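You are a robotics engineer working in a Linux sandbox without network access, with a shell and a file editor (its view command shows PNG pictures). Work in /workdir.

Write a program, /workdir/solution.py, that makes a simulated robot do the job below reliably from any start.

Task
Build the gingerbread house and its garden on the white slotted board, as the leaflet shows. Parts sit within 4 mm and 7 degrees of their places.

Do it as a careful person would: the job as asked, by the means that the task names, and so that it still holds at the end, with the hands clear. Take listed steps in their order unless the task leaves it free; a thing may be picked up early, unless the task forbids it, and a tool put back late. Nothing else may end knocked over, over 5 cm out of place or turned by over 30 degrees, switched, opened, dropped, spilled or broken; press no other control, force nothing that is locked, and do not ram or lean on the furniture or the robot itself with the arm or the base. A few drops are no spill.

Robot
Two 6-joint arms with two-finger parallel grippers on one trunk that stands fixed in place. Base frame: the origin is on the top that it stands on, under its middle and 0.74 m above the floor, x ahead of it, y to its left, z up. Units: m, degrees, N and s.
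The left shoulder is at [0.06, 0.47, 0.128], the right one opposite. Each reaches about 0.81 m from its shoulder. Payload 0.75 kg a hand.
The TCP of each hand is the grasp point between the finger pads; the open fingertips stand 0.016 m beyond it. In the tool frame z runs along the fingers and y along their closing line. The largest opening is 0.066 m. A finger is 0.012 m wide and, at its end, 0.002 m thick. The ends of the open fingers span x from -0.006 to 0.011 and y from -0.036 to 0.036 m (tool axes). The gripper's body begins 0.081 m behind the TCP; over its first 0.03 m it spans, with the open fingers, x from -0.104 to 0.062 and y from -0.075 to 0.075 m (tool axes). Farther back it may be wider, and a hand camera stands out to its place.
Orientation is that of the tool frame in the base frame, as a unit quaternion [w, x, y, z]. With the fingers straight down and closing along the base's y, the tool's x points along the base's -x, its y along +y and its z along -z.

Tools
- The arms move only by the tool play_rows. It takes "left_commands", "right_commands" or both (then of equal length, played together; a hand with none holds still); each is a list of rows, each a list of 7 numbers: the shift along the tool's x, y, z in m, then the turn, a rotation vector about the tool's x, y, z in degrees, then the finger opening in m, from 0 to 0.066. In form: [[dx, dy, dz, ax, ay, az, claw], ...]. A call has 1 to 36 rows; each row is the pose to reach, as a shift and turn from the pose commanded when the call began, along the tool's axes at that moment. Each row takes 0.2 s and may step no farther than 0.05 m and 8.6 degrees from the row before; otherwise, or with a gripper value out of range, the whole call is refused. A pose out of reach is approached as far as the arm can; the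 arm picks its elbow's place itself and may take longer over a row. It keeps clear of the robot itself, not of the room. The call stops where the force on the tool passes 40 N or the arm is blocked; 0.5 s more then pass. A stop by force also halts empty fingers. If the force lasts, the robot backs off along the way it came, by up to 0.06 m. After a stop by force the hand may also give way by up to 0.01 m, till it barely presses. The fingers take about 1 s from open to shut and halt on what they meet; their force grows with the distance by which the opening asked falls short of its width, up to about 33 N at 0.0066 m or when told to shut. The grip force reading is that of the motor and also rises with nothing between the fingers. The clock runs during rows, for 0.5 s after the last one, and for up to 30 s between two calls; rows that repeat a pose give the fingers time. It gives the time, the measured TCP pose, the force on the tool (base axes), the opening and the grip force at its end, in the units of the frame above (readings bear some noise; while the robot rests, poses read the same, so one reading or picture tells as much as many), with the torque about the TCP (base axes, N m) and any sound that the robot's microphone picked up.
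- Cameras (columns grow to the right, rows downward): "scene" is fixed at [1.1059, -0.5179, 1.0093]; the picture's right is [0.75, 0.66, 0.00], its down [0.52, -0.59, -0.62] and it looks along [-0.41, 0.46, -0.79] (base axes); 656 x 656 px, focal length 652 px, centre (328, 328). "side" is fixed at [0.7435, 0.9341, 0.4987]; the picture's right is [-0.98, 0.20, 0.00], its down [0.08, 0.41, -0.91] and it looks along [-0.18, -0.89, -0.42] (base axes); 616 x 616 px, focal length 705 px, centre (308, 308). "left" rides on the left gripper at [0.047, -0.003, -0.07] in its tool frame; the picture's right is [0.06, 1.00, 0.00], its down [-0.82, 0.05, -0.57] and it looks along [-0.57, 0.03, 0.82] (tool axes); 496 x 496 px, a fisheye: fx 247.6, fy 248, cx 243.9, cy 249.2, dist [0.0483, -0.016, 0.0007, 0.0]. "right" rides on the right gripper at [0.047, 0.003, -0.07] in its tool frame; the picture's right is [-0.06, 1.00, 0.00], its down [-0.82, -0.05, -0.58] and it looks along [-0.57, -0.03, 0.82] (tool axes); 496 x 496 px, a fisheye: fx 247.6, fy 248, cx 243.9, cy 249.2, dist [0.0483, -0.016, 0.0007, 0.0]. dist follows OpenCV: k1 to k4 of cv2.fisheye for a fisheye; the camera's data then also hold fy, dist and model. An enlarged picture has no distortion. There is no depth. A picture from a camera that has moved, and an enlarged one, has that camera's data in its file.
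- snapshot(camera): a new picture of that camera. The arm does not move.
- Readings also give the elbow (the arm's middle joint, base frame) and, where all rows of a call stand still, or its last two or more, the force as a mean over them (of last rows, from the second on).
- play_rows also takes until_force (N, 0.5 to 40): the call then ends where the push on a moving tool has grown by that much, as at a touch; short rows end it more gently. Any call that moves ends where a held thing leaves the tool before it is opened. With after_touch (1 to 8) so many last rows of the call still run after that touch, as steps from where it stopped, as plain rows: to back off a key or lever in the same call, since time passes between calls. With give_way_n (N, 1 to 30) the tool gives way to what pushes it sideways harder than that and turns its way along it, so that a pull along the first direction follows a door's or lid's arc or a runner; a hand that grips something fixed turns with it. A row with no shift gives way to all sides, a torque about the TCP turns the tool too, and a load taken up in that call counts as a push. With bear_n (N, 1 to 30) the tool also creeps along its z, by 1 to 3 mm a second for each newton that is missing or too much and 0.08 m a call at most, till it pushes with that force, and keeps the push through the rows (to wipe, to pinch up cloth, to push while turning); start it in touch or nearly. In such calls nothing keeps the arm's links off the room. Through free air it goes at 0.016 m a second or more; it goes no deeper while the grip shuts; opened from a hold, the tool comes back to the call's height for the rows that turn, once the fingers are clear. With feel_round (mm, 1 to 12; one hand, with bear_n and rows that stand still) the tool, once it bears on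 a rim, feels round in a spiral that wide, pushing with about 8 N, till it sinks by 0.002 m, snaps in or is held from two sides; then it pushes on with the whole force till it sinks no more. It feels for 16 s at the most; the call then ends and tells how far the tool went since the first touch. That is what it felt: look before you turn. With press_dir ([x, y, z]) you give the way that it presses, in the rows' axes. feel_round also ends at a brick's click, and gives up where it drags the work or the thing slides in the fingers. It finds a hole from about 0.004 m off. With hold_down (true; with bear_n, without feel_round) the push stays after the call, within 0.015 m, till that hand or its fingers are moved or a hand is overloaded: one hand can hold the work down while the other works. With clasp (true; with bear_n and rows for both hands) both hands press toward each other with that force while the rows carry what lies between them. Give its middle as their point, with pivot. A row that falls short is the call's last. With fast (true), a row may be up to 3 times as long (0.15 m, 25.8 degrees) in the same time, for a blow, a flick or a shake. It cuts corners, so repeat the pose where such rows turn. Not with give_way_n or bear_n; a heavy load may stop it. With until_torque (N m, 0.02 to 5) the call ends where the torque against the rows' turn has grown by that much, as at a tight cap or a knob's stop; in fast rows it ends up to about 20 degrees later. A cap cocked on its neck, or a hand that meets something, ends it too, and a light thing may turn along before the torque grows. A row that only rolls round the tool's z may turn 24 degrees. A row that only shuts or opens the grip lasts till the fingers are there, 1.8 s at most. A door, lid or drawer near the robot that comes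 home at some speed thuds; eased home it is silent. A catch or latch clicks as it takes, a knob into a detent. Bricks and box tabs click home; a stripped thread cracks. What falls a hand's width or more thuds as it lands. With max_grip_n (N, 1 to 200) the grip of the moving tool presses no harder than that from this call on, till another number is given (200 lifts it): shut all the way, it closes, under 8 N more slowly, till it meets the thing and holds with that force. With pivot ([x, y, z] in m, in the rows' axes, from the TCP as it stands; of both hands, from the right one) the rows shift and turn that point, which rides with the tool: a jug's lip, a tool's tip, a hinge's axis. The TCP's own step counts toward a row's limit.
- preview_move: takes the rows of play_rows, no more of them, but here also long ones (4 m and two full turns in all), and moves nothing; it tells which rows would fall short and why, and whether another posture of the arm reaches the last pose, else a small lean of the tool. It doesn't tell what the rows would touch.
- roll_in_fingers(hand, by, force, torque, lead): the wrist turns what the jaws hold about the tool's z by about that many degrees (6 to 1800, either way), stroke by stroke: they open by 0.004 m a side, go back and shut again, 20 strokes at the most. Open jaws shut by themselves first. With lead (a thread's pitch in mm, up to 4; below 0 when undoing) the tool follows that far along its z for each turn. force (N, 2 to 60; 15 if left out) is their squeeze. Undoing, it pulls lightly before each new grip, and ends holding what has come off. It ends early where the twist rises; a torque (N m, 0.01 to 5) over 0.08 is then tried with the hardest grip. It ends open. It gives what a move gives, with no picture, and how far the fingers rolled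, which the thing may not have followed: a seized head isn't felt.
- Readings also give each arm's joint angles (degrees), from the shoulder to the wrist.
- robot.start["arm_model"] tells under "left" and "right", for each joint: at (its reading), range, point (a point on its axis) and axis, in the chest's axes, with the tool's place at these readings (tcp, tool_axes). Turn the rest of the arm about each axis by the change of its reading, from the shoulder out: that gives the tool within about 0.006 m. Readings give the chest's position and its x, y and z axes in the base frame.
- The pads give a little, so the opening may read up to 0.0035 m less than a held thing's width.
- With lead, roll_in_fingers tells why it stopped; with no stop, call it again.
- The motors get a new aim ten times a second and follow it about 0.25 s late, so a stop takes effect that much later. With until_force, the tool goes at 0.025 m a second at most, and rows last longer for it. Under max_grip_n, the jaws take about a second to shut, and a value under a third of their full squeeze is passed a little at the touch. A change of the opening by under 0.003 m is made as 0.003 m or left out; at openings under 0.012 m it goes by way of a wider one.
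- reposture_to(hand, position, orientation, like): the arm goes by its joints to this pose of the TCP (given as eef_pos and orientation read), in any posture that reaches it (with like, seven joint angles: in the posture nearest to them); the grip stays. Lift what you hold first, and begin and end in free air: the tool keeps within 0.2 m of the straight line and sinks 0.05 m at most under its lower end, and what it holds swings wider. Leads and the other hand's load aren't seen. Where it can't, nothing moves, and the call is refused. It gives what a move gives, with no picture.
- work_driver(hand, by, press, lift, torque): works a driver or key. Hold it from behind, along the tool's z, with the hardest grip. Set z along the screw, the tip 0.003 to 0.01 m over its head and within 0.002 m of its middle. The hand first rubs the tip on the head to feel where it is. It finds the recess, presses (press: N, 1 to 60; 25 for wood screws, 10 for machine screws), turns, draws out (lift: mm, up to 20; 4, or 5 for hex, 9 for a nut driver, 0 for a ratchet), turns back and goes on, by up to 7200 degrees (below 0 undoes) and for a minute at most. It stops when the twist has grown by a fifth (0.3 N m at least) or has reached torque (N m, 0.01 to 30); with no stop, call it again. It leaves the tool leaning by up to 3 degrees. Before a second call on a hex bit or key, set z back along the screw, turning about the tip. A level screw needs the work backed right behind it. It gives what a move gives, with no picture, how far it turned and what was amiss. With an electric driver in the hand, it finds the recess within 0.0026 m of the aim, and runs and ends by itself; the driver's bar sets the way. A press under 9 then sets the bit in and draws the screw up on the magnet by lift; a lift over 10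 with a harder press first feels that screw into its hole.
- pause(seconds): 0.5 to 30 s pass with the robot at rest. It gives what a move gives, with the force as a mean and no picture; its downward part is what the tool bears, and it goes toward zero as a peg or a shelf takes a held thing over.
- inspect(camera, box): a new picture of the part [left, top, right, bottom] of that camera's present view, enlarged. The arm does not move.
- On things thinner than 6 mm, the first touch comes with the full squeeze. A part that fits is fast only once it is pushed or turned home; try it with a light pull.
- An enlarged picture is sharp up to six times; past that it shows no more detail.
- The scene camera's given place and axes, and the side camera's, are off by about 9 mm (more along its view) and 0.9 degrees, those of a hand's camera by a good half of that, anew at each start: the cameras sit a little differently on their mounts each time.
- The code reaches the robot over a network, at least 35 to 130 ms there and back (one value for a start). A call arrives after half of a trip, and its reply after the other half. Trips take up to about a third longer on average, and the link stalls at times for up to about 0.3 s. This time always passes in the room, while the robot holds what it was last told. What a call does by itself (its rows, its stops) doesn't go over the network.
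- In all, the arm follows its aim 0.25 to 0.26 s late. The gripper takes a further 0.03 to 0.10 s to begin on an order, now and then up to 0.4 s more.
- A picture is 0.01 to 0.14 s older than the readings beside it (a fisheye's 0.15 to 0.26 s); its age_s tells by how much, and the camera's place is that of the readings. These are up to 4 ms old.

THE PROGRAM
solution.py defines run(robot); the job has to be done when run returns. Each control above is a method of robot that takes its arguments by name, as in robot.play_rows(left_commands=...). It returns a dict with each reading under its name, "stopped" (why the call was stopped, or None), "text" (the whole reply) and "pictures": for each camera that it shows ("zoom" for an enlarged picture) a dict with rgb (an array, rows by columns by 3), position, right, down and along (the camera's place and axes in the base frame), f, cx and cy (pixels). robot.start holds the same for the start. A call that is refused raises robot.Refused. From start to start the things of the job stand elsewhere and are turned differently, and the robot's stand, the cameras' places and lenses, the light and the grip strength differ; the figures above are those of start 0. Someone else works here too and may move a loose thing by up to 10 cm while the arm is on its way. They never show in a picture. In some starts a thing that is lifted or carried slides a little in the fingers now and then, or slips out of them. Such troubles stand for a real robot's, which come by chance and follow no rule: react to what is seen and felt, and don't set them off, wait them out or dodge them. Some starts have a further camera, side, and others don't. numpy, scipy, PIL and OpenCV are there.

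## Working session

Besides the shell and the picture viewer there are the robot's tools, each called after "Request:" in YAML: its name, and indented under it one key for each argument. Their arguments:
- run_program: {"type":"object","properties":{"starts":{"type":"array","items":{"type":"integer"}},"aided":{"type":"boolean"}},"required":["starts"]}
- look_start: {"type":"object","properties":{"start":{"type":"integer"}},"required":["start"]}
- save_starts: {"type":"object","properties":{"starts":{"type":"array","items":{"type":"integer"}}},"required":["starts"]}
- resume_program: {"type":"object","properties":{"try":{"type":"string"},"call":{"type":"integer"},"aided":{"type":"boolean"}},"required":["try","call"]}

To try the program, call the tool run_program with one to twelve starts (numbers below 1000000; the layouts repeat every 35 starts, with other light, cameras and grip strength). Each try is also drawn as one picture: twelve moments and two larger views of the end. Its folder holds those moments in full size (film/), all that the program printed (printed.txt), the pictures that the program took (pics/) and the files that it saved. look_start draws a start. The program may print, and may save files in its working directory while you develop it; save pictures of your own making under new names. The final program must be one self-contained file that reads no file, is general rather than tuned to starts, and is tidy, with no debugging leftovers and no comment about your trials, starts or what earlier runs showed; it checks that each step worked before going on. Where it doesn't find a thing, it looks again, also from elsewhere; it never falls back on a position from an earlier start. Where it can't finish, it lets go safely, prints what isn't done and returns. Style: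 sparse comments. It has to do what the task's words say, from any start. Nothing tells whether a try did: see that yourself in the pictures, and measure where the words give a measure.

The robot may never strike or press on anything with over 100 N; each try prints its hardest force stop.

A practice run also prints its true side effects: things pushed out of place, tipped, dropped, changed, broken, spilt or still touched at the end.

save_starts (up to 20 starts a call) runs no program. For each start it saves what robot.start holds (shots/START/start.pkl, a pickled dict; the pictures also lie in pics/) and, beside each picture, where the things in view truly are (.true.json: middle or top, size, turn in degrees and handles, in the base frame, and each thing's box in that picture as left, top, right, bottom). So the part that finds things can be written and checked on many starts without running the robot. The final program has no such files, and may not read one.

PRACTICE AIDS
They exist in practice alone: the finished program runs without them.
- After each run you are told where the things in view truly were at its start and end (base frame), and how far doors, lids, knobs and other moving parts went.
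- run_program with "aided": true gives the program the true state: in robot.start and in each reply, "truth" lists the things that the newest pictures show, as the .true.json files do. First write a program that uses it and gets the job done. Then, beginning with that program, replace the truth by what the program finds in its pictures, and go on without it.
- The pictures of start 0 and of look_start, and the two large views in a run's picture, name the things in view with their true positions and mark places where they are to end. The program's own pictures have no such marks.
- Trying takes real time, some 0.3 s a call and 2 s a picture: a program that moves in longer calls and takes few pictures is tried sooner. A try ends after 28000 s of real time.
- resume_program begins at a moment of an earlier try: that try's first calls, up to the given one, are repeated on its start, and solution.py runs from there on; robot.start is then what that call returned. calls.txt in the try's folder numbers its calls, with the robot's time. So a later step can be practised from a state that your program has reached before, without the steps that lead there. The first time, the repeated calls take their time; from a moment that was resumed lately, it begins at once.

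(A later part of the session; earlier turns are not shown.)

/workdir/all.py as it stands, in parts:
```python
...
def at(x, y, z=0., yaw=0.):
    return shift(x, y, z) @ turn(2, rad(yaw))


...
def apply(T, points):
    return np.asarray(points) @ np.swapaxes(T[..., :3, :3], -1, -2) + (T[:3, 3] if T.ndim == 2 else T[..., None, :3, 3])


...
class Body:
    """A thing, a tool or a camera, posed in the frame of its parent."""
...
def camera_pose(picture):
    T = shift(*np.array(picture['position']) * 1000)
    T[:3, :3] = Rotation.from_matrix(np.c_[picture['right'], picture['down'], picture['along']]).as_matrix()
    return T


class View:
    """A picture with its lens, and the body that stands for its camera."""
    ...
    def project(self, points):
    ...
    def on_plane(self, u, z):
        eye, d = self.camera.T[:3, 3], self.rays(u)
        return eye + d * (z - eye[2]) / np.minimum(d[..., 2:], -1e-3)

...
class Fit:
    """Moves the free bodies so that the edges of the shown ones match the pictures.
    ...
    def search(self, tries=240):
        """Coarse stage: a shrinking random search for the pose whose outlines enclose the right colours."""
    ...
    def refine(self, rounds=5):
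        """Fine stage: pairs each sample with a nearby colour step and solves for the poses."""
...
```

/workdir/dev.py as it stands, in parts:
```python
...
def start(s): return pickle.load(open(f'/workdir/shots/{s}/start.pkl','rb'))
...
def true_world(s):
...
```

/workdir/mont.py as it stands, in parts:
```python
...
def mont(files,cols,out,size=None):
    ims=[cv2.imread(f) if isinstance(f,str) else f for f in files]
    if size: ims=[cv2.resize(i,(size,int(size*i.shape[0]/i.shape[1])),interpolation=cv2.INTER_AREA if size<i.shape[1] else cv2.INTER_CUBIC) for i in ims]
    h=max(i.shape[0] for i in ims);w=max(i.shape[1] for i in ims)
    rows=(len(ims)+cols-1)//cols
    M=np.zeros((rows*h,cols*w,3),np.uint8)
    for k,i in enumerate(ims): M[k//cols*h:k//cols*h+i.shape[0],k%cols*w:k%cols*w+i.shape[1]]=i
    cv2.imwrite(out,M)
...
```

```bash
cd /workdir && cat lib0.py e4.py mock.py truth.py mont.py && cat t4.py t6.py t7.py
```

```text
import numpy as np, cv2, time, pickle, os
from scipy.spatial.transform import Rotation as Rot
np.set_printoptions(precision=2,suppress=True,linewidth=200)
rad=np.radians
def Rx(a): c,s=np.cos(a),np.sin(a); return np.array([[1,0,0],[0,c,-s],[0,s,c]])
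def Ry(a): c,s=np.cos(a),np.sin(a); return np.array([[c,0,s],[0,1,0],[-s,0,c]])
def Rz(a): c,s=np.cos(a),np.sin(a); return np.array([[c,-s,0],[s,c,0],[0,0,1]])
def TF(R=None,p=(0,0,0)):
    T=np.eye(4); T[:3,3]=p
    if R is not None: T[:3,:3]=R
    return T
def inv(T): return TF(T[:3,:3].T,-T[:3,:3].T@T[:3,3])
D=np.diag([-1.,1,-1])
SH={'left':np.array([.06,.47,.128]),'right':np.array([.06,-.47,.128])}
L1=np.hypot(.06,.3); A1=np.arctan2(.06,.3); L2=.3; L3=.1997
def fk(h,q):
    R0=Rz(q[0]); e=SH[h]+R0@Ry(q[1]+A1)[:,2]*L1; R1=R0@Ry(q[1]+q[2]); w=e+R1[:,2]*L2
    R=R1@Rz(q[3])@Ry(q[4])@Rz(q[5]); return TF(R,w+R[:,2]*L3)
def wrap(a): return (a+np.pi)%(2*np.pi)-np.pi
def ik(h,T,ref=None):
    w=T[:3,3]-L3*T[:3,2]-SH[h]; psi=np.arctan2(w[1],w[0]); r=np.hypot(w[0],w[1]); d=np.linalg.norm(w)
    c=(d*d-L1*L1-L2*L2)/(2*L1*L2)
    if c>1: return None
    b=np.arccos(c); a=np.arctan2(r,w[2])-np.arctan2(L2*np.sin(b),L1+L2*np.cos(b))
    M=(Rz(psi)@Ry(a+b)).T@T[:3,:3]
    q=np.array([psi,a-A1,b+A1,np.arctan2(M[1,2],M[0,2]),np.arccos(np.clip(M[2,2],-1,1)),np.arctan2(M[2,1],-M[2,0])])
    if ref is not None:
        q2=q.copy(); q2[3]=wrap(q[3]+np.pi); q2[4]=-q[4]; q2[5]=wrap(q[5]+np.pi)
        if np.abs(q2-ref).sum()<np.abs(q-ref).sum(): q=q2
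    return q
def rpose(r,h):
    q=r[h+'_orientation']; return TF(Rot.from_quat([q[1],q[2],q[3],q[0]]).as_matrix(),r[h+'_eef_pos'])
def rjoints(r,h):
    j=rad(r[h+'_joint angles']); s=-1 if h=='left' else 1
    return np.array([s*j[0],j[1],j[3],s*j[4],j[5],s*j[6]])
class Arm:
    def __init__(s,robot,h):
        s.robot=robot; s.h=h; s.r=robot.start; s.cmd=rpose(s.r,h); s.q=ik(h,s.cmd,rjoints(s.r,h)); s.g=s.r[h+'_grip_width']
    def play(s,Ts,gs=None,**k):
        if gs is None: gs=[s.g]*len(Ts)
        for i in range(0,len(Ts),36):
            I=inv(s.cmd); rows=[]
            for T,g in zip(Ts[i:i+36],gs[i:i+36]):
                X=I@T; rows.append([float(v) for v in (*X[:3,3],*Rot.from_matrix(X[:3,:3]).as_rotvec(degrees=True),g)])
            s.r=s.robot.play_rows(**{s.h+'_commands':rows},**k); s.cmd=T; s.g=g
            q=ik(s.h,T,s.q)
            if q is not None: s.q=q
            if s.r['stopped']: print('STOP',s.r['stopped']); break
        return s.r
    def line(s,T,step=.03,ang=7,g=None,**k):
        A=s.cmd; rv=Rot.from_matrix(A[:3,:3].T@T[:3,:3]).as_rotvec(); d=T[:3,3]-A[:3,3]
        n=int(max(np.linalg.norm(d)/step,np.degrees(np.linalg.norm(rv))/ang))+1
        Ts=[TF(A[:3,:3]@Rot.from_rotvec(rv*(i+1)/n).as_matrix(),A[:3,3]+d*(i+1)/n) for i in range(n)]
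        return s.play(Ts,[s.g if g is None else g]*n,**k)
    def jmove(s,T,g=None,**k):
        q=ik(s.h,T,s.q) if np.ndim(T)==2 else T; q0=s.q.copy()
        n=1
        while True:
            Ts=[fk(s.h,q0+(q-q0)*(i+1)/n) for i in range(n)]; ok=True
            for A,B in zip([s.cmd]+Ts,Ts):
                X=inv(A)@B
                if np.linalg.norm(X[:3,3])>.04 or Rot.from_matrix(X[:3,:3]).magnitude()>rad(8): ok=False;break
            if ok: break
            n+=1
        r=s.play(Ts,[s.g if g is None else g]*n,**k); s.q=q; return r
    def grip(s,g,**k): return s.play([s.cmd],[g],**k)
    def up(s,dz,**k): T=s.cmd.copy(); T[2,3]+=dz; return s.line(T,**k)
    def pose(s): return rpose(s.r,s.h)
    def show(s,tag=''):
        M=s.pose(); print(tag,s.h,'t',s.r['t'],'p',M[:3,3]*1e3,'err',(M[:3,3]-s.cmd[:3,3])*1e3,'dq',np.degrees(rjoints(s.r,s.h)-s.q),'F',s.r[s.h+'_wrist_force'],'g',s.r[s.h+'_grip_width'],s.r[s.h+'_grasp_force'])
def proj(c,P):
    d=np.atleast_2d(P)-c['position']; x,y,z=d@c['right'],d@c['down'],d@c['along']
    return np.c_[c['cx']+c['f']*x/z,c['cy']+c['f']*y/z]
def zoom(robot,cam,P,size):
    c=robot.start['pictures'][cam]; u=proj(c,P)[0]; r=max(size*c['f']/np.linalg.norm(P-c['position']),c['rgb'].shape[0]/6)/2
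    u=np.clip(u,r,c['rgb'].shape[0]-r)
    return robot.inspect(camera=cam,box=[int(u[0]-r),int(u[1]-r),int(u[0]+r),int(u[1]+r)])
import sys
def run(robot):
    sys.stdout=open('log.txt','w',buffering=1)
    tr=robot.start['truth']; rng=np.random.default_rng(int(abs(robot.start['left_eef_pos'][0])*1e4)); data=[]
    def get(n,k=0): return np.array([t for t in tr if n in t['name']][k]['centre'])
    A={h:Arm(robot,h) for h in SH}
    for h,a in A.items():
        a.g=.066; q=a.q.copy(); q[0]=rad(-35 if h=='right' else 35); q[3]=0; q[5]=0; T=fk(h,q); o=Rot.from_matrix(T[:3,:3]).as_quat()
        a.r=robot.reposture_to(hand=h,position=list(map(float,T[:3,3])),orientation=list(map(float,[o[3],*o[:3]]))); a.cmd=T; a.q=q; a.show('sync'); print(a.r['text'][:300])
    for cam in ('scene','side'):
        for P,sz in ((get('board'),.36),(get('ridge')*.5+get('gable',1)*.5,.42),(get('man'),.34),(get('roof',0),.2),(get('man'),.17),(get('gable',0),.2)):
            try: zoom(robot,cam,P,sz)
            except robot.Refused as e: print(e)
    for h,a in A.items():
        C=(get('ridge')*.5+get('wall',0)*.5) if h=='right' else get('man')*.5+get('notched')*.5
        n=0
        while n<16:
            P=C+[*rng.uniform(-.12,.08,1),*rng.uniform(-.1,.1,1),0]; P[2]=rng.uniform(.16,.2)
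            if n>=11: P[:2]=get('board')[:2]+[rng.uniform(-.05,.05),rng.uniform(.05,.15)*(1 if h=='left' else -1)]
            d=P-SH[h]; psi=np.arctan2(d[1],d[0])
            R=Rz(psi)@Ry(-rad(rng.uniform(-5,40)))@Rx(rad(rng.uniform(-25,25)))@D@Rz(rad(rng.uniform(-110,110)))
            q=ik(h,TF(R,P),a.q)
            if q is None or q[2]<rad(35) or abs(q[3])>1.3 or q[4]<.3: continue
            n+=1; q0=a.q.copy(); g=float(rng.choice([.066,.04,.02,.012,0]))
            a.jmove(q,g=g); a.play([a.cmd]*3); a.show()
            p=robot.snapshot(camera=h)['pictures'][h]
            data.append(dict(h=h,q0=q0,q=q.copy(),r={k:v for k,v in a.r.items() if k not in('pictures','truth')},pic=p))
        q=a.q.copy(); q[0]=rad(-35 if h=='right' else 35); a.jmove(q,g=.066)
    pickle.dump((tr,data),open('data.pkl','wb'))
import sys,json,pickle,runpy,numpy as np
from lib0 import *
class Mock:
    class Refused(Exception): pass
    def __init__(s,n):
        s.start=pickle.load(open(f'shots/{n}/start.pkl','rb')); s.start['truth']=json.load(open(f'shots/{n}/pics/000_scene.true.json'))['things']
        s.T={h:rpose(s.start,h) for h in SH}; s.q={h:rjoints(s.start,h) for h in SH}; s.r=dict(s.start); s.n=0
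    def play_rows(s,**k):
        s.n+=1
        for h in SH:
            T0=s.T[h]
            for r in k.get(h+'_commands',[]):
                T=T0@TF(Rot.from_rotvec(r[3:6],degrees=True).as_matrix(),r[:3]); X=inv(s.T[h])@T
                assert np.linalg.norm(X[:3,3])<=.05 and np.degrees(Rot.from_matrix(X[:3,:3]).magnitude())<=8.6,'step'
                q=ik(h,T,s.q[h]); s.T[h]=T
                if q is None: print('UNREACH',h,T[:3,3])
                else: s.q[h]=q
                s.r[h+'_grip_width']=r[6]
            q=Rot.from_matrix(s.T[h][:3,:3]).as_quat(); s.r[h+'_orientation']=[q[3],*q[:3]]; s.r[h+'_eef_pos']=list(s.T[h][:3,3])
            q=np.degrees(s.q[h]); g=-1 if h=='left' else 1; s.r[h+'_joint angles']=[g*q[0],q[1],0,q[2],g*q[3],q[4],g*q[5]]
        return dict(s.r)
    def snapshot(s,camera): return {'pictures':{camera:s.start['pictures'][camera]}}
    def inspect(s,camera,box): return {'pictures':{'zoom':s.start['pictures'][camera]}}
    def pause(s,seconds): return dict(s.r)
m=Mock(int(sys.argv[1])); runpy.run_path('solution.py')['run'](m); print('calls',m.n)
import json,glob,numpy as np
def truth(s):
    T={}
    for f in sorted(glob.glob(f'/workdir/shots/{s}/pics/*.true.json')):
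        for t in json.load(open(f))['things']: T[(t['name'],tuple(t['centre']))]=t
    return list(T.values())
import sys,cv2,numpy as np
def mont(files,cols,out,size=None):
    ims=[cv2.imread(f) if isinstance(f,str) else f for f in files]
    if size: ims=[cv2.resize(i,(size,int(size*i.shape[0]/i.shape[1])),interpolation=cv2.INTER_AREA if size<i.shape[1] else cv2.INTER_CUBIC) for i in ims]
    h=max(i.shape[0] for i in ims);w=max(i.shape[1] for i in ims)
    rows=(len(ims)+cols-1)//cols
    M=np.zeros((rows*h,cols*w,3),np.uint8)
    for k,i in enumerate(ims): M[k//cols*h:k//cols*h+i.shape[0],k%cols*w:k%cols*w+i.shape[1]]=i
    cv2.imwrite(out,M)
if __name__=='__main__':
    mont(sys.argv[4:],int(sys.argv[2]),sys.argv[1],int(sys.argv[3]) or None)
from dev import *
from scipy.optimize import least_squares
from scipy.sparse import lil_matrix
pics=[]
for s in (0,3,7,10):
    tr,data=pickle.load(open(f'runs/011_start{s}/data.pkl','rb'))
    for d in data[::2]: pics.append(((s,d['h']),d['pic'],inv(rpose(d['r'],d['h']))@camera_pose(d['pic']),d['r'][d['h']+'_grip_width']*1e3))
for s in range(40):
    r=start(s)
    for h in('left','right'): pics.append(((s,h),r['pictures'][h],inv(rpose(r,h))@camera_pose(r['pictures'][h]),r[h+'_grip_width']*1e3))
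keys=sorted({p[0] for p in pics}); M={k:np.mean([p[2] for p in pics if p[0]==k],0) for k in keys}
for k in M: M[k][:3,:3]=Rotation.from_matrix(M[k][:3,:3]).as_matrix()
print(np.std([tw(M[k]) for k in keys if k[1]=='left'],0))
V=[View(p[1],None) for p in pics]
P=np.array([0,9.5,0,1.5,16,-13,21,4.8,16,4.8]); P0=P.copy(); X={k:np.zeros(6) for k in keys}
def verts(P): 
    x0,x1,y0,y1,z,a,b,c,d,e=P
    return np.array([(x0,y0,z),(x1,y0,z),(x1,y1,z),(x0,y1,z),(a,c,-28),(b,e,-28),(b,d,-28),(a,d,-28)])
L=[(0,4),(1,5),(2,6),(0,1),(1,2)]
for it in range(3):
    W=verts(P); pts=[]; ims=[]
    for j,((k,p,_,g),v) in enumerate(zip(pics,V)):
        cam=Body('c',M[k]@from_twist(X[k])); v.camera=cam
        sh=[Shape([(W*[1,s,1],DARK)],bevel=0.) for s in(1,-1)]
        fg=[Body('f',shift(y=s*g/2),None,q) for s,q in zip((1,-1),sh)]
        F=Fit([v],fg,{cam:[2,2,2,.4,.4,.4] if it==0 else [.3]*3+[.1]*3},fg); F=(F.search() if it==0 else F).refine()
        u,n,r,hit=F.residual; i=0
        if it==2 and j in (0,3,9,20,70,71): ims.append(draw(v,fg,k=3,crop=(138,170,358,390)))
        for _,b,rows in F.sets:
            s=1 if b is fg[0] else -1; q=rows[:,:3]*[1,s,1]
            d=np.array([norm(np.cross(q-W[a],unit(W[c]-W[a])),axis=1) for a,c in L]); sl=slice(i,i+len(rows)); i+=len(rows)
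            ok=(d.min(0)<.1)&(np.abs(r[sl])<3)&(rows[:,10]>0)&(q[:,2]>-24)
            ray=v.rays(u[sl]+n[sl]*r[sl,None])@cam.T[:3,:3]
            pts+=[(keys.index(k),s,g,l,*y) for l,y in zip(d.argmin(0)[ok],ray[ok])]
        if it==0: X[k]=to_twist(inv(M[k])@cam.T)
    pts=np.array(pts)[::2]; ki=pts[:,0].astype(int); li=np.array(L)[pts[:,3].astype(int)]
    def f(x):
        W=verts(x[:10]); C=np.array([M[k]@from_twist(x[10+6*i:16+6*i]) for i,k in enumerate(keys)])[ki]
        S=np.c_[np.ones(len(pts)),pts[:,1],np.ones(len(pts))]; o=np.c_[0*ki,pts[:,1]*pts[:,2]/2,0*ki]
        N=unit(np.cross(W[li[:,0]]*S+o-C[:,:3,3],W[li[:,1]]*S+o-C[:,:3,3]))
        e=np.einsum('ni,nij,nj->n',N,C[:,:3,:3],pts[:,4:])*248/.5
        return np.r_[np.sign(e)*np.sqrt(np.log1p(e*e))*.4,(x[:10]-P0)/[2,2,1,1,.3,4,4,3,5,3],(x[10:].reshape(-1,6)/[2,2,3,.3*DEG,.3*DEG,.3*DEG]).ravel()]
    n=10+6*len(keys); sp=lil_matrix((len(pts)+n,n)); sp[:len(pts),:10]=1
    for j in range(6): sp[np.arange(len(pts)),10+6*ki+j]=1
    for j in range(n): sp[len(pts)+j,j]=1
    o=least_squares(f,np.r_[P,np.ravel([X[k] for k in keys])],jac_sparsity=sp,x_scale='jac',max_nfev=25)
    P=o.x[:10]; X=dict(zip(keys,o.x[10:].reshape(-1,6))); A=o.x[10:].reshape(-1,6)*[1,1,1,57,57,57]
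    print(P,np.median(np.abs(o.fun[:len(pts)]))/.4*.5,A.mean(0),A.std(0))
pickle.dump({k:M[k]@from_twist(X[k]) for k in keys},open('handeye.pkl','wb'))
print([(k,X[k][:3].round(1)) for k in keys if k[0] in(0,3,7,10)])
mont(ims,3,'v/a.png',600)
from dev import *
import lib0
from scipy.optimize import least_squares
O=[o for o in pickle.load(open('armdata.pkl','rb'))]
def fk(h,q,p=(305.94,11.31,300,199.7)):
    return shift(60,470 if h=='left' else -470,128)@turn(2,q[0])@turn(1,q[1]+rad(p[1]))@shift(z=p[0])@turn(1,q[2]-rad(p[1]))@shift(z=p[2])@turn(2,q[3])@turn(1,q[4])@turn(2,q[5])@shift(z=p[3])
for o in O: o['qr']=lib0.rjoints(o['r'],o['h']); o['R']=rpose(o['r'],o['h'])
f=lambda p:np.ravel([tw(inv(o['R'])@fk(o['h'],o['qr'],p))*[1,1,1,3,3,3] for o in O])
r=least_squares(f,[305.94,11.31,300,199.7]); print(r.x.round(3),r.fun.reshape(-1,6).mean(0),r.fun.reshape(-1,6).std(0)); P=r.x
def feats(h,q):
    T=fk(h,q); ax=[];pt=[];M=shift(60,470 if h=='left' else -470,128)
    for j,(a,pre) in enumerate(((2,np.eye(4)),(1,np.eye(4)),(1,shift(60,0,300)),(2,shift(z=300)),(1,np.eye(4)),(2,np.eye(4)))):
        M=M@pre; ax.append(M[:3,a]); pt.append(M[:3,3]); M=M@turn(a,q[j])
    ax=np.array(ax);pt=np.array(pt)
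    tq=lambda p,n:np.array([ax[j]@np.cross(p-pt[j],-UP)/1e3*(j<n) for j in range(6)])
    return tq(pt[2],2),tq(pt[3],3),tq(apply(T,[-10,0,-110]),6),ax,pt
F=np.array([feats(o['h'],o['qr'])[:3] for o in O]); E=np.degrees([o['qr']-o['q'] for o in O]); Sg=np.tanh(np.degrees([o['q']-o['q0'] for o in O])/1.)
for j in range(6):
  print('joint',j)
  for key in sorted({(o['s'],o['h']) for o in O}):
    i=[k for k,o in enumerate(O) if (o['s'],o['h'])==key]; G=F[i,2,j]*.7+F[i,1,j]*.4+F[i,0,j]*.6
    A=np.c_[np.ones(len(i)),Sg[i,j],G]; c=np.linalg.lstsq(A,E[i,j],rcond=None)[0]; print('  ',key,c,(A@c-E[i,j]).std().round(2),end=';')
  print()
# true vs reading
for key in sorted({(o['s'],o['h']) for o in O}):
    Q=[(o,F[k],Sg[k]) for k,o in enumerate(O) if (o['s'],o['h'])==key and o['share']>.7 and o['n']>80]
    def f(x,pri=True):
        R=[]
        for o,ft,sg in Q:
            G=ft[2]*.7+ft[1]*.4+ft[0]*.6
            R.append(tw(inv(o['T'])@fk(o['h'],o['qr']+rad(x[:6]+x[6:12]*G+x[12:18]*sg),P)@from_twist(np.r_[x[18:21],rad(x[21:24])]))*[1,1,1,3,3,3])
        return np.r_[np.ravel(R),x/np.r_[[2]*6,[3]*6,[.3]*6,1,1,1,.2,.2,.2]*.5]
    r=least_squares(f,np.zeros(24)); print(key,len(Q),r.x[:6],r.x[6:12],r.x[12:18],r.x[18:21],'res',r.fun[:-24].reshape(-1,6).std(0)/[1,1,1,3,3,3])
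exec(open('t6.py').read().split("for j in range(6):\n  print('joint'")[0])
def model(h,q,x,ft,sg):
    G=ft[2]*.7+ft[1]*.4+ft[0]*.6
    dq=x[:6]+x[6:12]*G+x[12:18]*sg+x[30:36]*np.sin(q)+x[36:42]*np.cos(q)+x[42:48]*np.sin(2*q)+x[48:54]*np.cos(2*q)+x[54:60]*np.tanh(G/.004)
    return shift(*x[24:27])@fk(h,q+rad(dq),P+[x[27],0,x[28],0])@from_twist(np.r_[x[18:21],rad(x[21:24])])
base=np.r_[[3]*6,np.zeros(54)]
def S(**k):
    s=base.copy()
    for n,v in k.items(): s[dict(g=slice(6,12),sg=slice(12,18),tp=slice(18,21),tr=slice(21,24),b=slice(24,27),l=slice(27,29),h1=slice(30,42),h2=slice(42,54),bl=slice(54,60))[n]]=v
    return s
for name,s in dict(a=S(tp=5,tr=.3),b=S(tp=.5,tr=.3,b=8),c=S(tp=5,tr=.3,g=3),d=S(tp=5,tr=.3,h1=1),e=S(tp=5,tr=.3,h2=.5),f=S(tp=5,tr=.3,bl=.3),g=S(tp=5,tr=.3,b=5,l=3),h=S(tp=5,tr=.3,h1=1,g=3,bl=.3)).items():
  i=np.flatnonzero(s); row=[]
  for key in sorted({(o['s'],o['h']) for o in O}):
    Q=[(o,F[k],Sg[k]) for k,o in enumerate(O) if (o['s'],o['h'])==key]
    def f(y):
        x=np.zeros(60); x[i]=y*s[i]
        return np.r_[np.ravel([tw(inv(o['T'])@model(o['h'],o['qr'],x,ft,sg))*[1,1,1,3,3,3] for o,ft,sg in Q]),y*.5]
    r=least_squares(f,np.zeros(len(i)),max_nfev=4); e=r.fun[:-len(i)].reshape(-1,6); row.append((e[:,:3].std(),e[:,3:].std()/3))
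    if name in 'ab' and key[0] in(0,7) or name=='f': print('   ',key,r.x*s[i])
  print(name,np.array(row).T[0],np.array(row).T[1])
```

```bash
cd /workdir && cat t2.py t3.py t5.py; python3 -c "
from dev import *
s=start(0); print(s.keys()); print(s['pictures'].keys()); print({k:v for k,v in s['pictures']['left'].items() if k!='rgb'}); print(s['text'][:1500])
"
```

```text
from dev import *
import collections
off=collections.defaultdict(list); res=collections.defaultdict(list)
for s in (0,3,7,10):
    B=true_world(s); T=truth(s)
    for t in T:
        if 'roof' in t['name'] and t['tilt']==0: B.append(Body('roof',at(t['centre'][0]*1e3,t['centre'][1]*1e3,14,t['yaw'])))
        if 'chimney' in t['name'] and t['tilt']==0: B.append(Body('chimney',at(t['centre'][0]*1e3,t['centre'][1]*1e3,14,t['yaw'])))
    r=[b for b in B if b.kind=='garden rack'][0]
    if s in (0,): B+=[Body(k,r.T@S,r) for k,S in RACK_SEATS['garden rack'] if k in('red lollipop','blue lollipop')]
    cams={};V=[]
    for c in('scene','side'):
        p=load(f'runs/011_start{s}/pics/000_{c}.png'); cams[c]=Body('cam',camera_pose(p)); Fit([View(p,cams[c])],B,{cams[c]:[6,6,9,.7,.7,.7]},B).search().refine()
    for i,f in enumerate(sorted(glob.glob(f'runs/011_start{s}/pics/*zoom.png'))): V.append(View(load(f),cams['scene' if i<6 else 'side']))
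    free={c:[2,2,2,.2,.2,.2] for c in cams.values()}
    for b in B: free[b]=[1,1,0,0,0,.5] if b.parent is None else [1,.7,.3,1,0,.2]
    for b in B:
        if b.kind=='roof': free[b]=[1,1,1,1,1,1]
        if 'lolli' in b.kind: free[b]=[1,1,6,1,1,0]
    r0={b:b.rel for b in B}
    for b in B:
        if 'lolli' in b.kind: Fit(V,[b],{b:free[b]},B).search().refine()
    for k in range(2): F=Fit(V,B,free,B).refine()
    for b in B:
        if b.parent: off[b.kind,tuple(r0[b][:2,3].round())].append(np.r_[b.rel[:3,3],tw(inv(r0[b])@b.rel)[3:]])
        elif b.kind=='roof': print('roof',b.T[:3,3])
    u,n,J,sc=F.linear(); _,_,r,hit=F.residual; i=0
    for v,b,rows in F.sets:
        for row,rr,k in zip(rows,r[i:],sc[i:]):
            if row[10] and abs(rr/k)<2.2:
                key=tuple(np.round(row[6:9],1)+0)
                if b.kind=='board' and abs(row[8])<.01: 
                    j=np.argmin([norm(np.clip(np.abs(apply(inv(S),row[:3]))[:2]-[TAB.get(kk,0),0],0,99)) for kk,S in BOARD_SEATS]); res[b.kind,j,key if BOARD_SEATS[j][0] in TAB else tuple(np.round(row[6:8]))].append(rr/k)
                elif 'lolli' in b.kind: res['lolli',int(row[9]),(0,)].append(rr/k)
                elif 'rack' in b.kind or b.kind in('board','roof','chimney'): res[b.kind,int(round(row[2])) if abs(row[5])<.5 else -1,key].append(rr/k)
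        i+=len(rows)
    pickle.dump([(b.kind,b.T) for b in B],open(f'world{s}.pkl','wb'))
    if s==0: ims=[draw(v,B) for v in V]; mont([ims[i] for i in(3,4,5,9,10,11)],3,'v/a.png',660)
for k,v in off.items(): print(k[0],np.mean(v,0),np.std(v,0)[:3])
last=None
for k,v in sorted(res.items()):
    if len(v)>12 and abs(np.median(v))>.25 or k[0]=='lolli':
        if k[:2]!=last: print('\n',k[:2],end=' '); last=k[:2]
        print([float(x) for x in k[2]],'%.2f'%np.median(v),end='; ')
from dev import *
B=[Body(k,T) for k,T in pickle.load(open('world0.pkl','rb'))]; S=[b for b in B if 'lolli' not in b.kind]
cams={};V=[]
for c in('scene','side'):
    p=load(f'runs/011_start0/pics/000_{c}.png'); cams[c]=Body('cam',camera_pose(p)); Fit([View(p,cams[c])],S,{cams[c]:[6,6,9,.7,.7,.7]},B).search().refine()
for i,f in enumerate(sorted(glob.glob(f'runs/011_start0/pics/*zoom.png'))): V.append(View(load(f),cams['scene' if i<6 else 'side']))
V.append(View(load('geo3/007_zoom.png'),cams['scene']))
Fit(V,S,{c:[2,2,2,.2,.2,.2] for c in cams.values()},B).refine()
v=V[-1]; a=v.on_plane(np.array([242,262])*656/480,11); b=v.on_plane(np.array([298,215])*656/480,2.5); print(a,b,norm(a-b))
z=unit(a-b); x=unit(np.cross(UP,z)); T=shift(*(a-53*z)); T[:3,:3]=np.c_[x,np.cross(z,x),z]
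L=Body('green lollipop',T); B.append(L)
for l in B:
    if 'lolli' in l.kind: F=Fit(V,[l],{l:[2,2,3,3,3,0]},B).search().refine(); print(l.kind,l.T[:3,3],apply(l.T,[0,0,STICK]),F.share(l))
ims=[draw(V[-1],B,k=3,crop=(270,230,470,430)),draw(V[5+3],B,k=2,crop=(0,250,300,550)),draw(V[5],B,k=3,crop=(190,140,390,340))]
# hand camera
tr,data=pickle.load(open('runs/011_start0/data.pkl','rb'))
def rpose(r,h):
    q=r[h+'_orientation']; T=shift(*np.array(r[h+'_eef_pos'])*1e3); T[:3,:3]=Rotation.from_quat([*q[1:],q[0]]).as_matrix(); return T
for h in('left','right'):
    M=np.mean([inv(rpose(d['r'],h))@camera_pose(d['pic']) for d in data if d['h']==h],0); print(h,M.round(4).tolist(),tw(M))
for d in [data[i] for i in (0,1,12,17,18,28)]:
    h=d['h']; tool=Body('tool',rpose(d['r'],h)); cam=Body('cam',camera_pose(d['pic']),tool); g=d['r'][h+'_grip_width']*1e3
    fg=[Body('finger',tool.T@shift(y=s*g/2),tool,sh) for s,sh in zip((1,-1),FINGERS)]
    v=View(d['pic'],cam); t=time.time(); T0=tool.T
    F=Fit([v],S,{tool:[8,8,8,3,3,3]},B+fg).search().refine(); print(h,g,tw(inv(T0)@tool.T),round(F.share(*S),2),round(time.time()-t,2))
    ims.append(draw(v,B+fg))
mont(ims,3,'v/a.png',660)
from dev import *
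HE=pickle.load(open('handeye.pkl','rb')); out=[]
for s in (0,3,7,10):
    B=[Body(k,T) for k,T in pickle.load(open(f'world{s}.pkl','rb'))]; S=[b for b in B if 'lolli' not in b.kind]
    tr,data=pickle.load(open(f'runs/011_start{s}/data.pkl','rb'))
    for d in data:
        h=d['h']; tool=Body('tool',rpose(d['r'],h)); cam=Body('cam',tool.T@HE[s,h],tool); g=d['r'][h+'_grip_width']*1e3
        fg=[Body('finger',tool.T@shift(y=k*g/2),tool,sh) for k,sh in zip((1,-1),FINGERS)]+[Body('palm',tool.T,tool,Shape([(p,DARK) for p in PALM]))]
        v=View(d['pic'],cam); T0=tool.T
        F=Fit([v],S,{tool:[8,8,8,3,3,3]},B+fg).search().refine()
        out.append(dict(s=s,h=h,q=d['q'],q0=d['q0'],r=d['r'],T=tool.T,cov=F.covariance(tool),share=F.share(*S),n=sum(F.seen.values()),cam=camera_pose(d['pic'])))
pickle.dump(out,open('armdata.pkl','wb'))
print(np.array([o['share'] for o in out])); print(np.array([o['n'] for o in out]))
dict_keys(['stopped', 'text', 't', 'left_eef_pos', 'left_orientation', 'left_wrist_force', 'left_moment', 'left_grip_width', 'left_grasp_force', 'left_joint angles', 'left_elbow', 'right_eef_pos', 'right_orientation', 'right_wrist_force', 'right_moment', 'right_grip_width', 'right_grasp_force', 'right_joint angles', 'right_elbow', 'chest position', 'chest axes', 'pictures', 'arm_model'])
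dict_keys(['scene', 'right', 'left', 'side'])
{'position': array([0.3 , 0.22, 0.29]), 'right': array([-0.06,  1.  ,  0.01]), 'down': array([0.83, 0.04, 0.56]), 'along': array([ 0.56,  0.04, -0.83]), 'f': 247.6, 'cx': 243.9, 'cy': 249.2, 'fy': 248.0, 'dist': array([ 0.05, -0.02,  0.  ,  0.  ]), 'model': 'fisheye', 'age_s': 0.197}
t: 0.0
left_eef_pos: [0.3507, 0.2272, 0.2143]
left_orientation: [-0.009, 0.001, 1.0, 0.007]
left_wrist_force: [-0.3, -0.1, 0.3]
left_moment: [-0.06, -0.04, -0.02]
left_grip_width: 0.066
left_grasp_force: 0.1
left_joint angles: [39.8, 4.6, 0.0, 87.0, 0.1, 89.8, 39.7]
left_elbow: [0.1241, 0.4171, 0.4222]
right_eef_pos: [0.3697, -0.6615, 0.2538]
right_orientation: [-0.012, 0.004, 1.0, 0.006]
right_wrist_force: [-0.3, 0.5, 0.6]
right_moment: [-0.03, 0.02, 0.0]
right_grip_width: 0.066
right_grasp_force: 0.0
right_joint angles: [-31.6, 2.2, 0.0, 82.5, -0.1, 96.9, -31.3]
right_elbow: [0.1201, -0.507, 0.4259]
chest position: [0.0001, -0.0001, 0.128]
chest axes: [[1.0, -0.0002, 0.0], [0.0002, 1.0, 0.0], [0.0, 0.0, 1.0]]
```

View /workdir/start0/pics/000_scene.png

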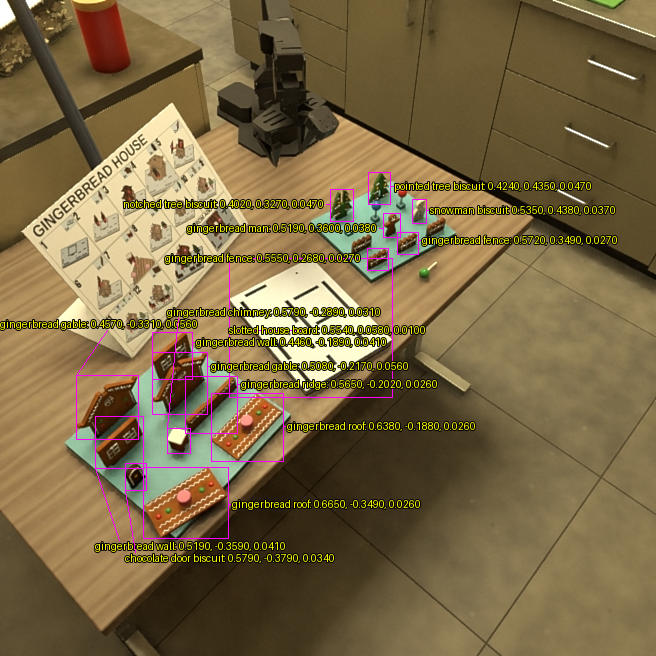

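```bash
cd /workdir && cat > top.py <<'E'
from dev import *
def topview(v,z=14,k=.62,x=(200,760),y=(-600,640)):
    X,Y=np.meshgrid(np.arange(*x,1/k),np.arange(*y,1/k),indexing='ij')
    u=v.project(np.dstack([X,Y,0*X+z])).astype(np.float32)
    return cv2.remap(v.rgb[...,::-1].astype(np.uint8),u,None,cv2.INTER_LINEAR)
if __name__=='__main__':
    ims=[]
    for s in map(int,sys.argv[1:]):
        p=start(s)['pictures']['scene']; im=topview(View(p,Body('c',camera_pose(p))),k=.52); cv2.putText(im,str(s),(5,25),0,.9,(0,255,255),2); ims.append(im)
    mont(ims,3,'v/a.png')
E
python3 top.py $(seq 0 17)
```

```text
(no output)
```

View /workdir/v/a.png

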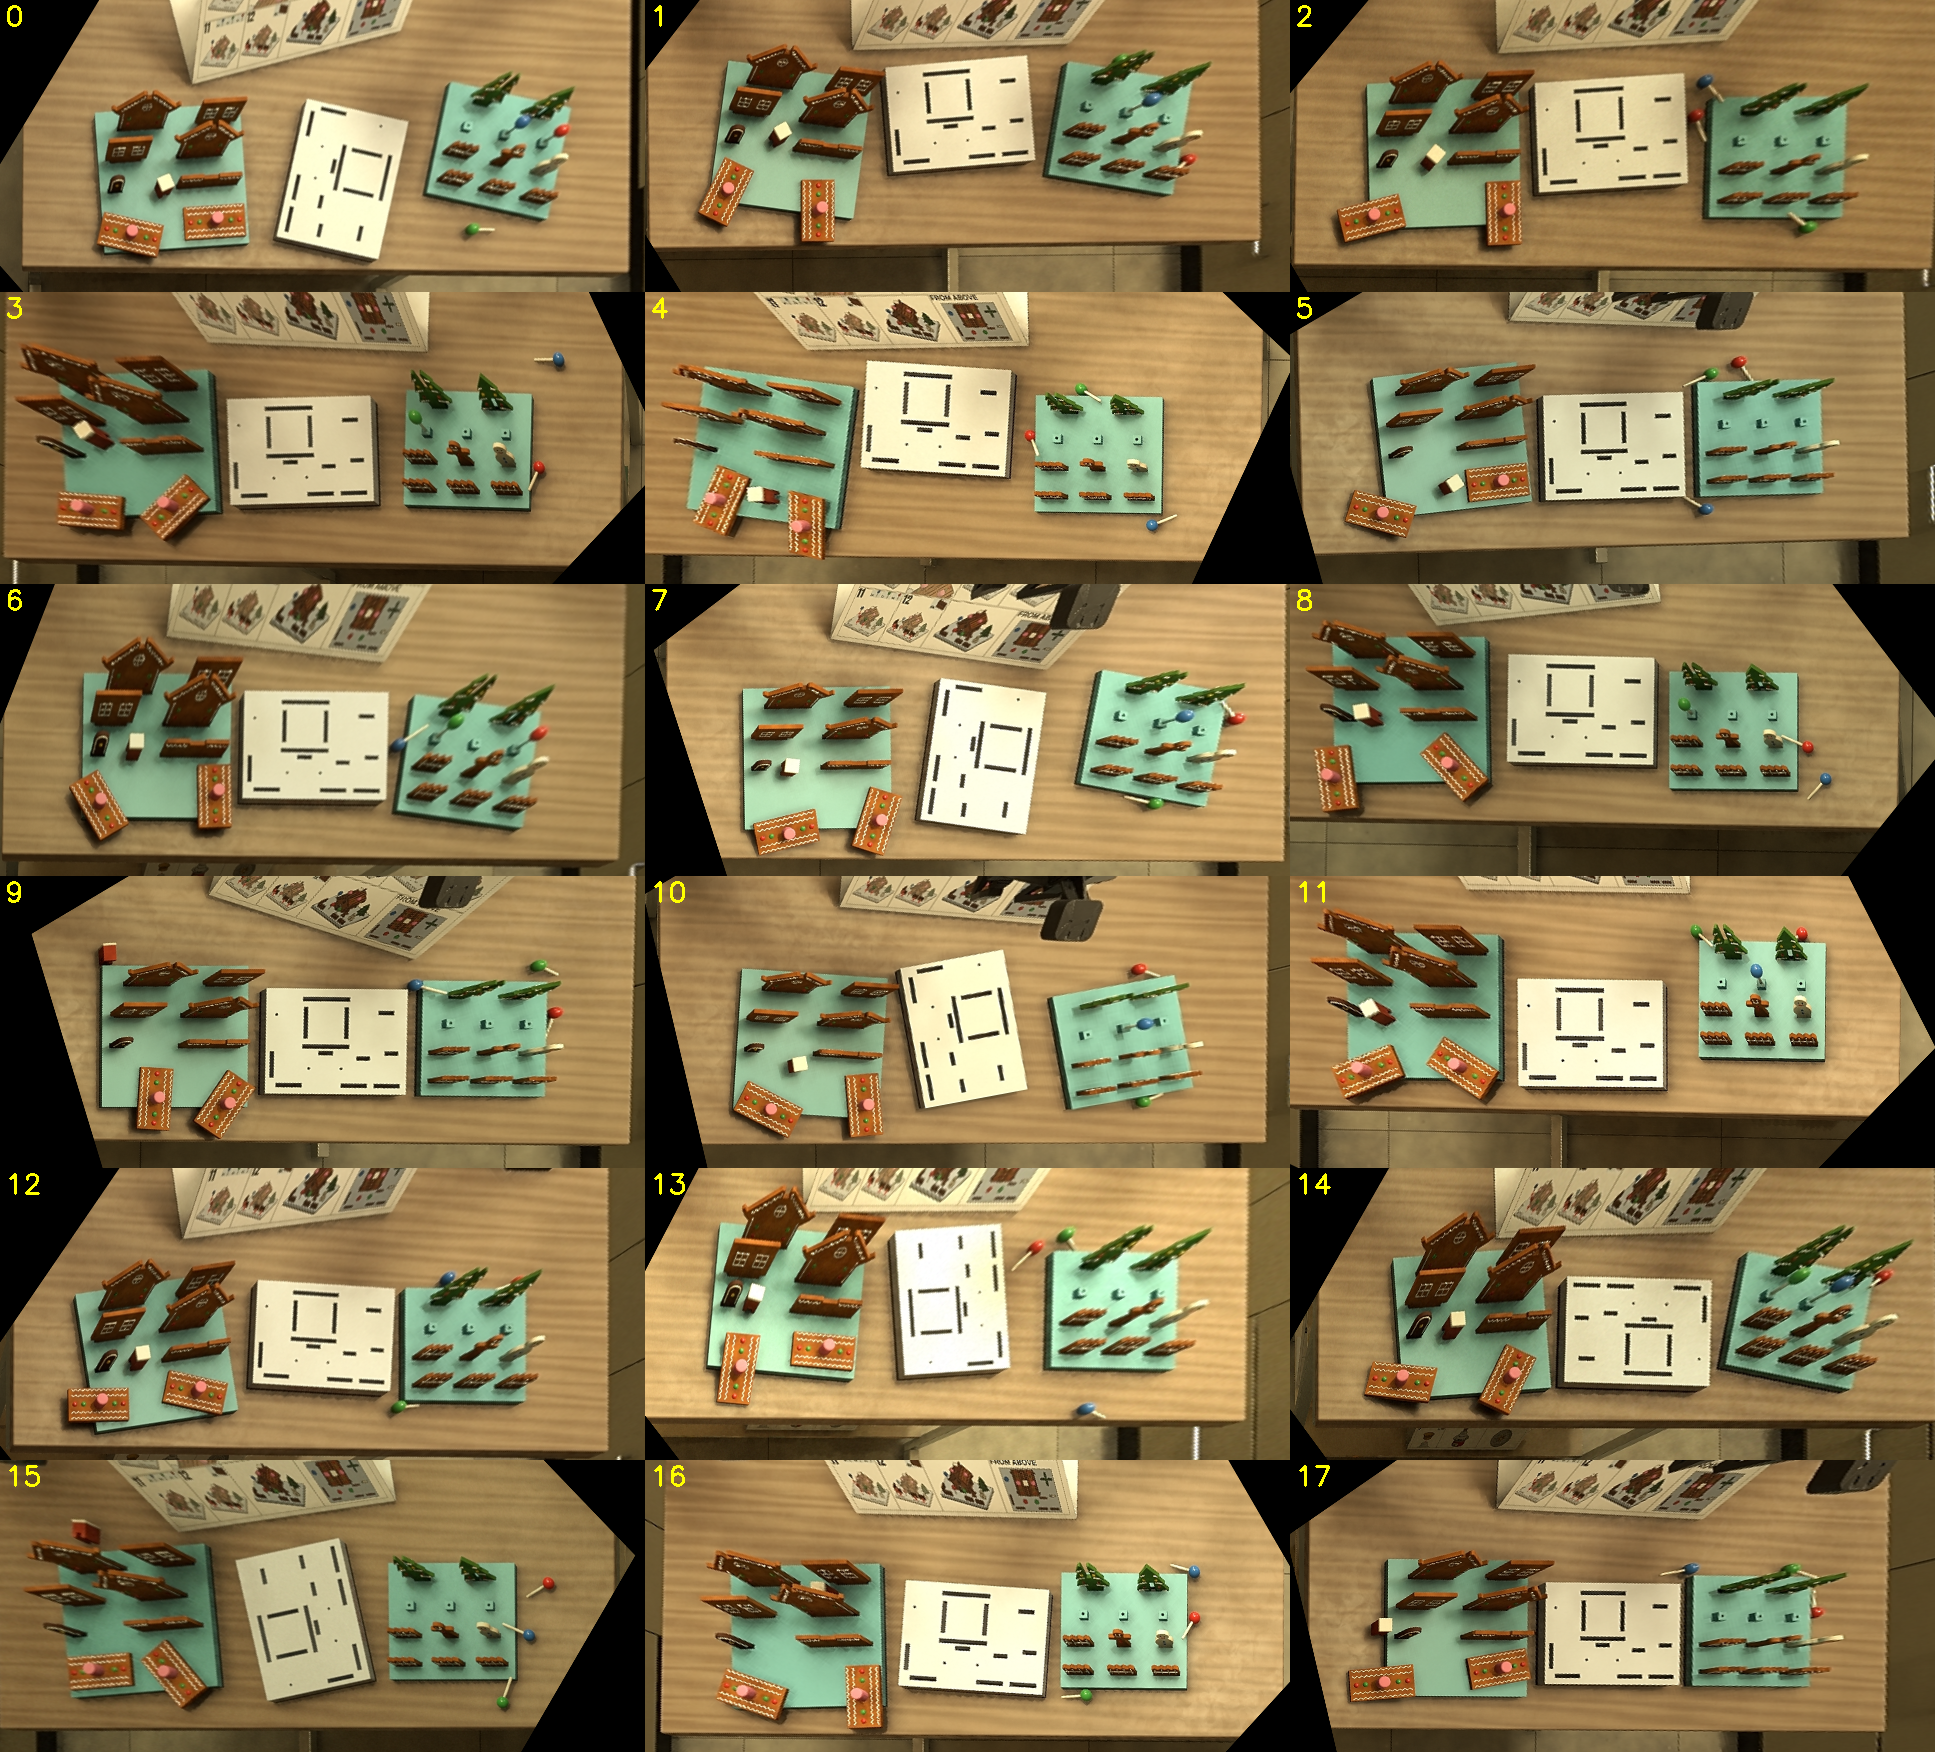

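```bash
cd /workdir && python3 mont.py v/a.png 3 656 shots/0/pics/000_scene.png shots/0/pics/000_side.png shots/3/pics/000_scene.png shots/3/pics/000_side.png shots/16/pics/000_scene.png shots/9/pics/000_scene.png; ls shots/3/pics
```

```text
000_left.json
000_left.png
000_left.true.json
000_right.json
000_right.png
000_right.true.json
000_scene.json
000_scene.png
000_scene.true.json
000_side.json
000_side.png
000_side.true.json
```

View /workdir/v/a.png

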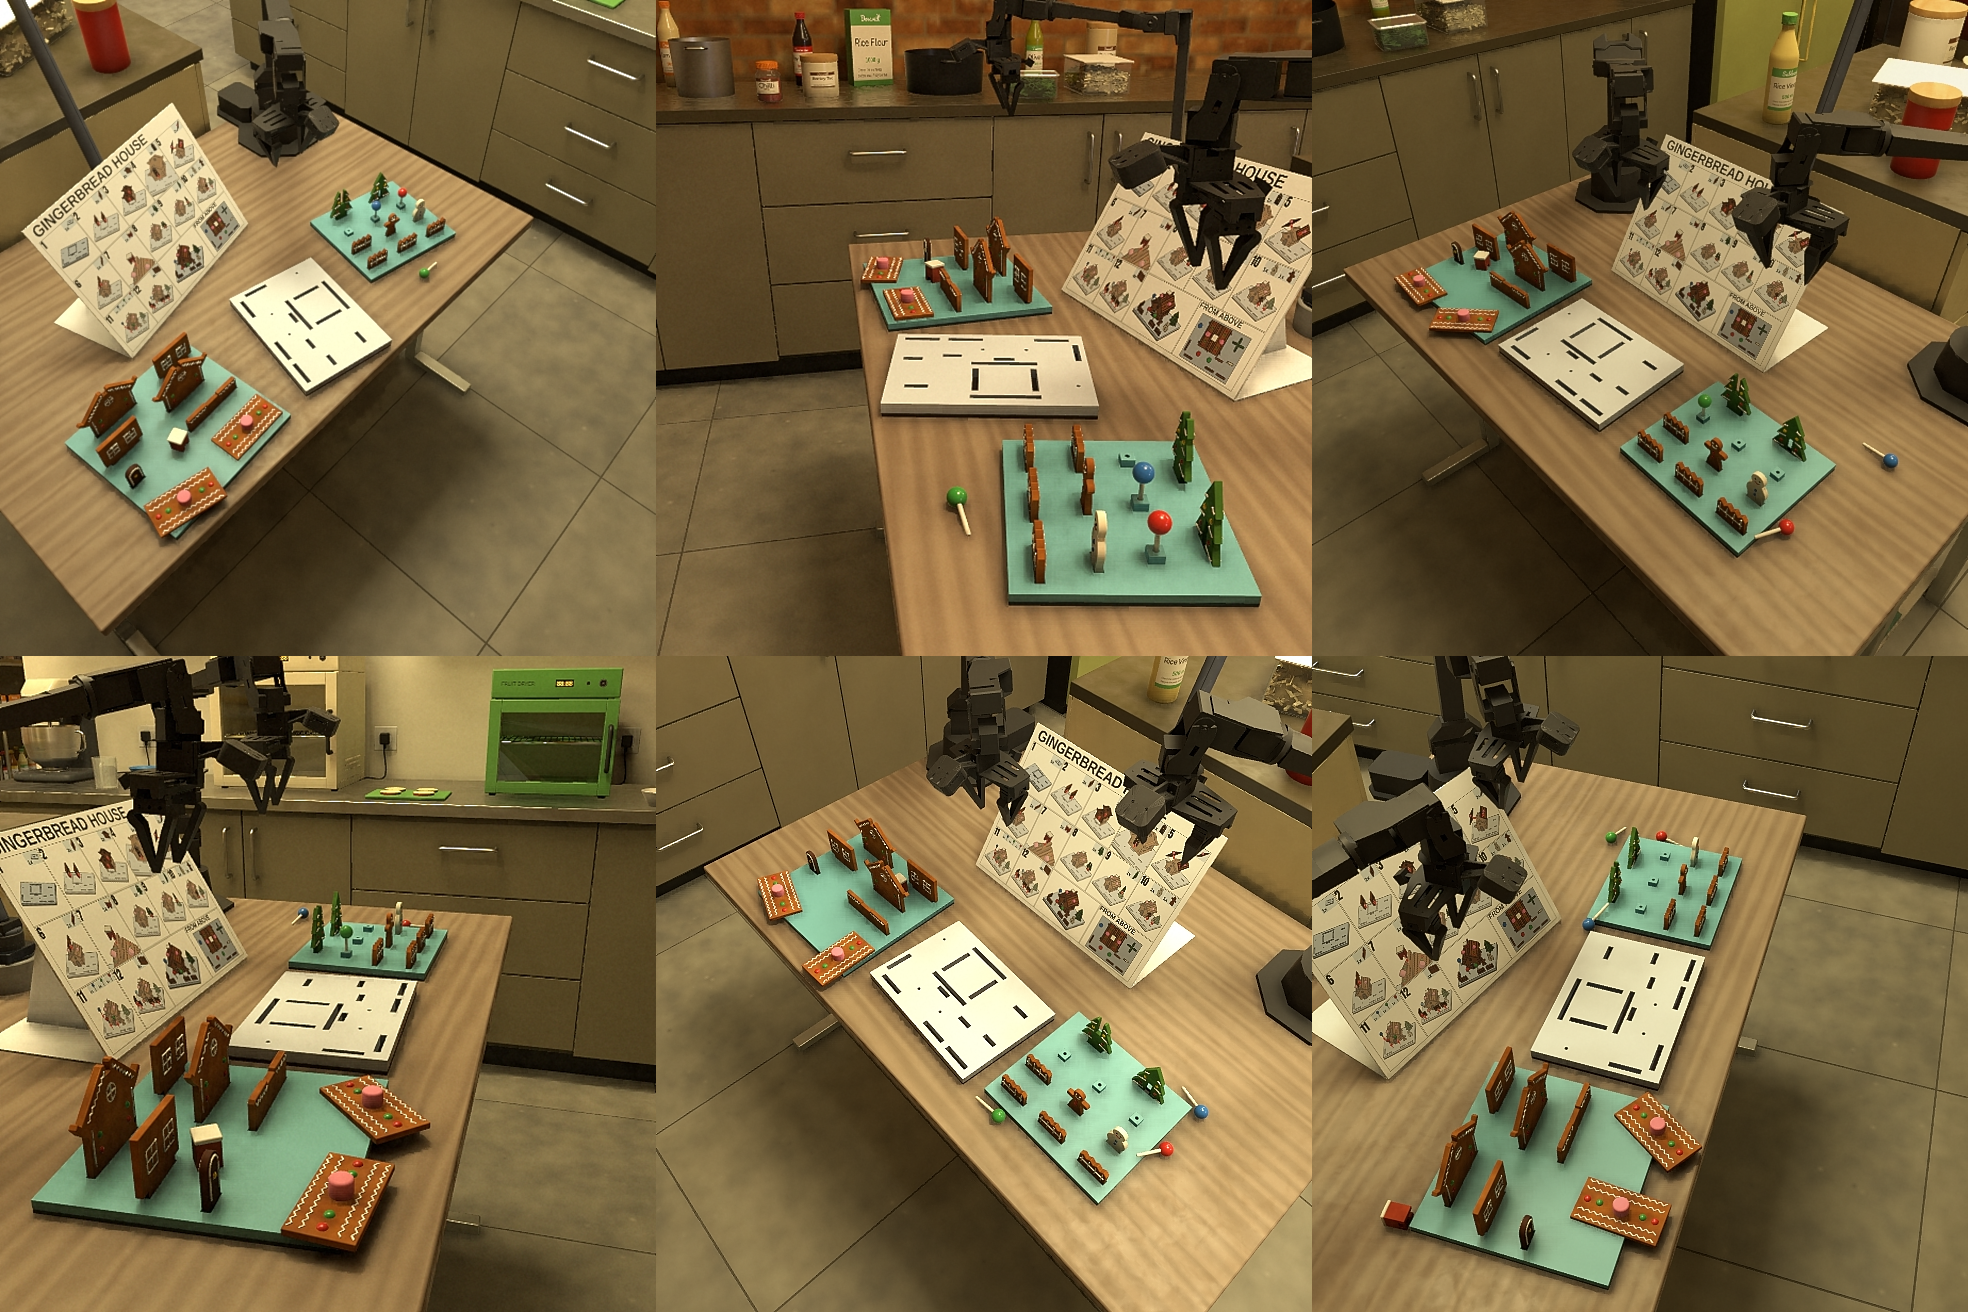

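```bash
cd /workdir && cat > t8.py <<'E'
from dev import *
from scipy.optimize import least_squares
for s,U in ((0,[(131,357),(247,226),(22,231),(173,103),(54,321)]),):
    B=true_world(s); p=start(s)['pictures']['scene']; cam=Body('c',camera_pose(p)); v=View(p,cam); Fit([v],B,{cam:[6,6,9,.7,.7,.7]},B).search().refine()
    def P(x): return apply(at(x[0],x[1],0,x[2]),[(0,-x[3],0),(0,x[3],0),(-x[4],-x[3],x[5]),(-x[4],x[3],x[5]),(-x[6],-x[3],0)])
    r=least_squares(lambda x:(v.project(P(x))-U).ravel(),[320,0,0,210,100,270,150]); print(r.x,r.fun)
    print(v.on_plane(np.array([(105,633),(532,215),(0,533.)]),0))
E
python3 t8.py; python3 top.py $(seq 18 35)
```

```text
[308.3  -27.89  14.36 207.97 149.09 262.63 189.69] [-0.33  0.83  0.19 -0.67  0.39 -0.67 -0.29  0.54  0.   -0.01]
[[ 725.4  -554.47    0.  ]
 [ 712.14  642.76    0.  ]
 [ 482.31 -577.15    0.  ]]
```

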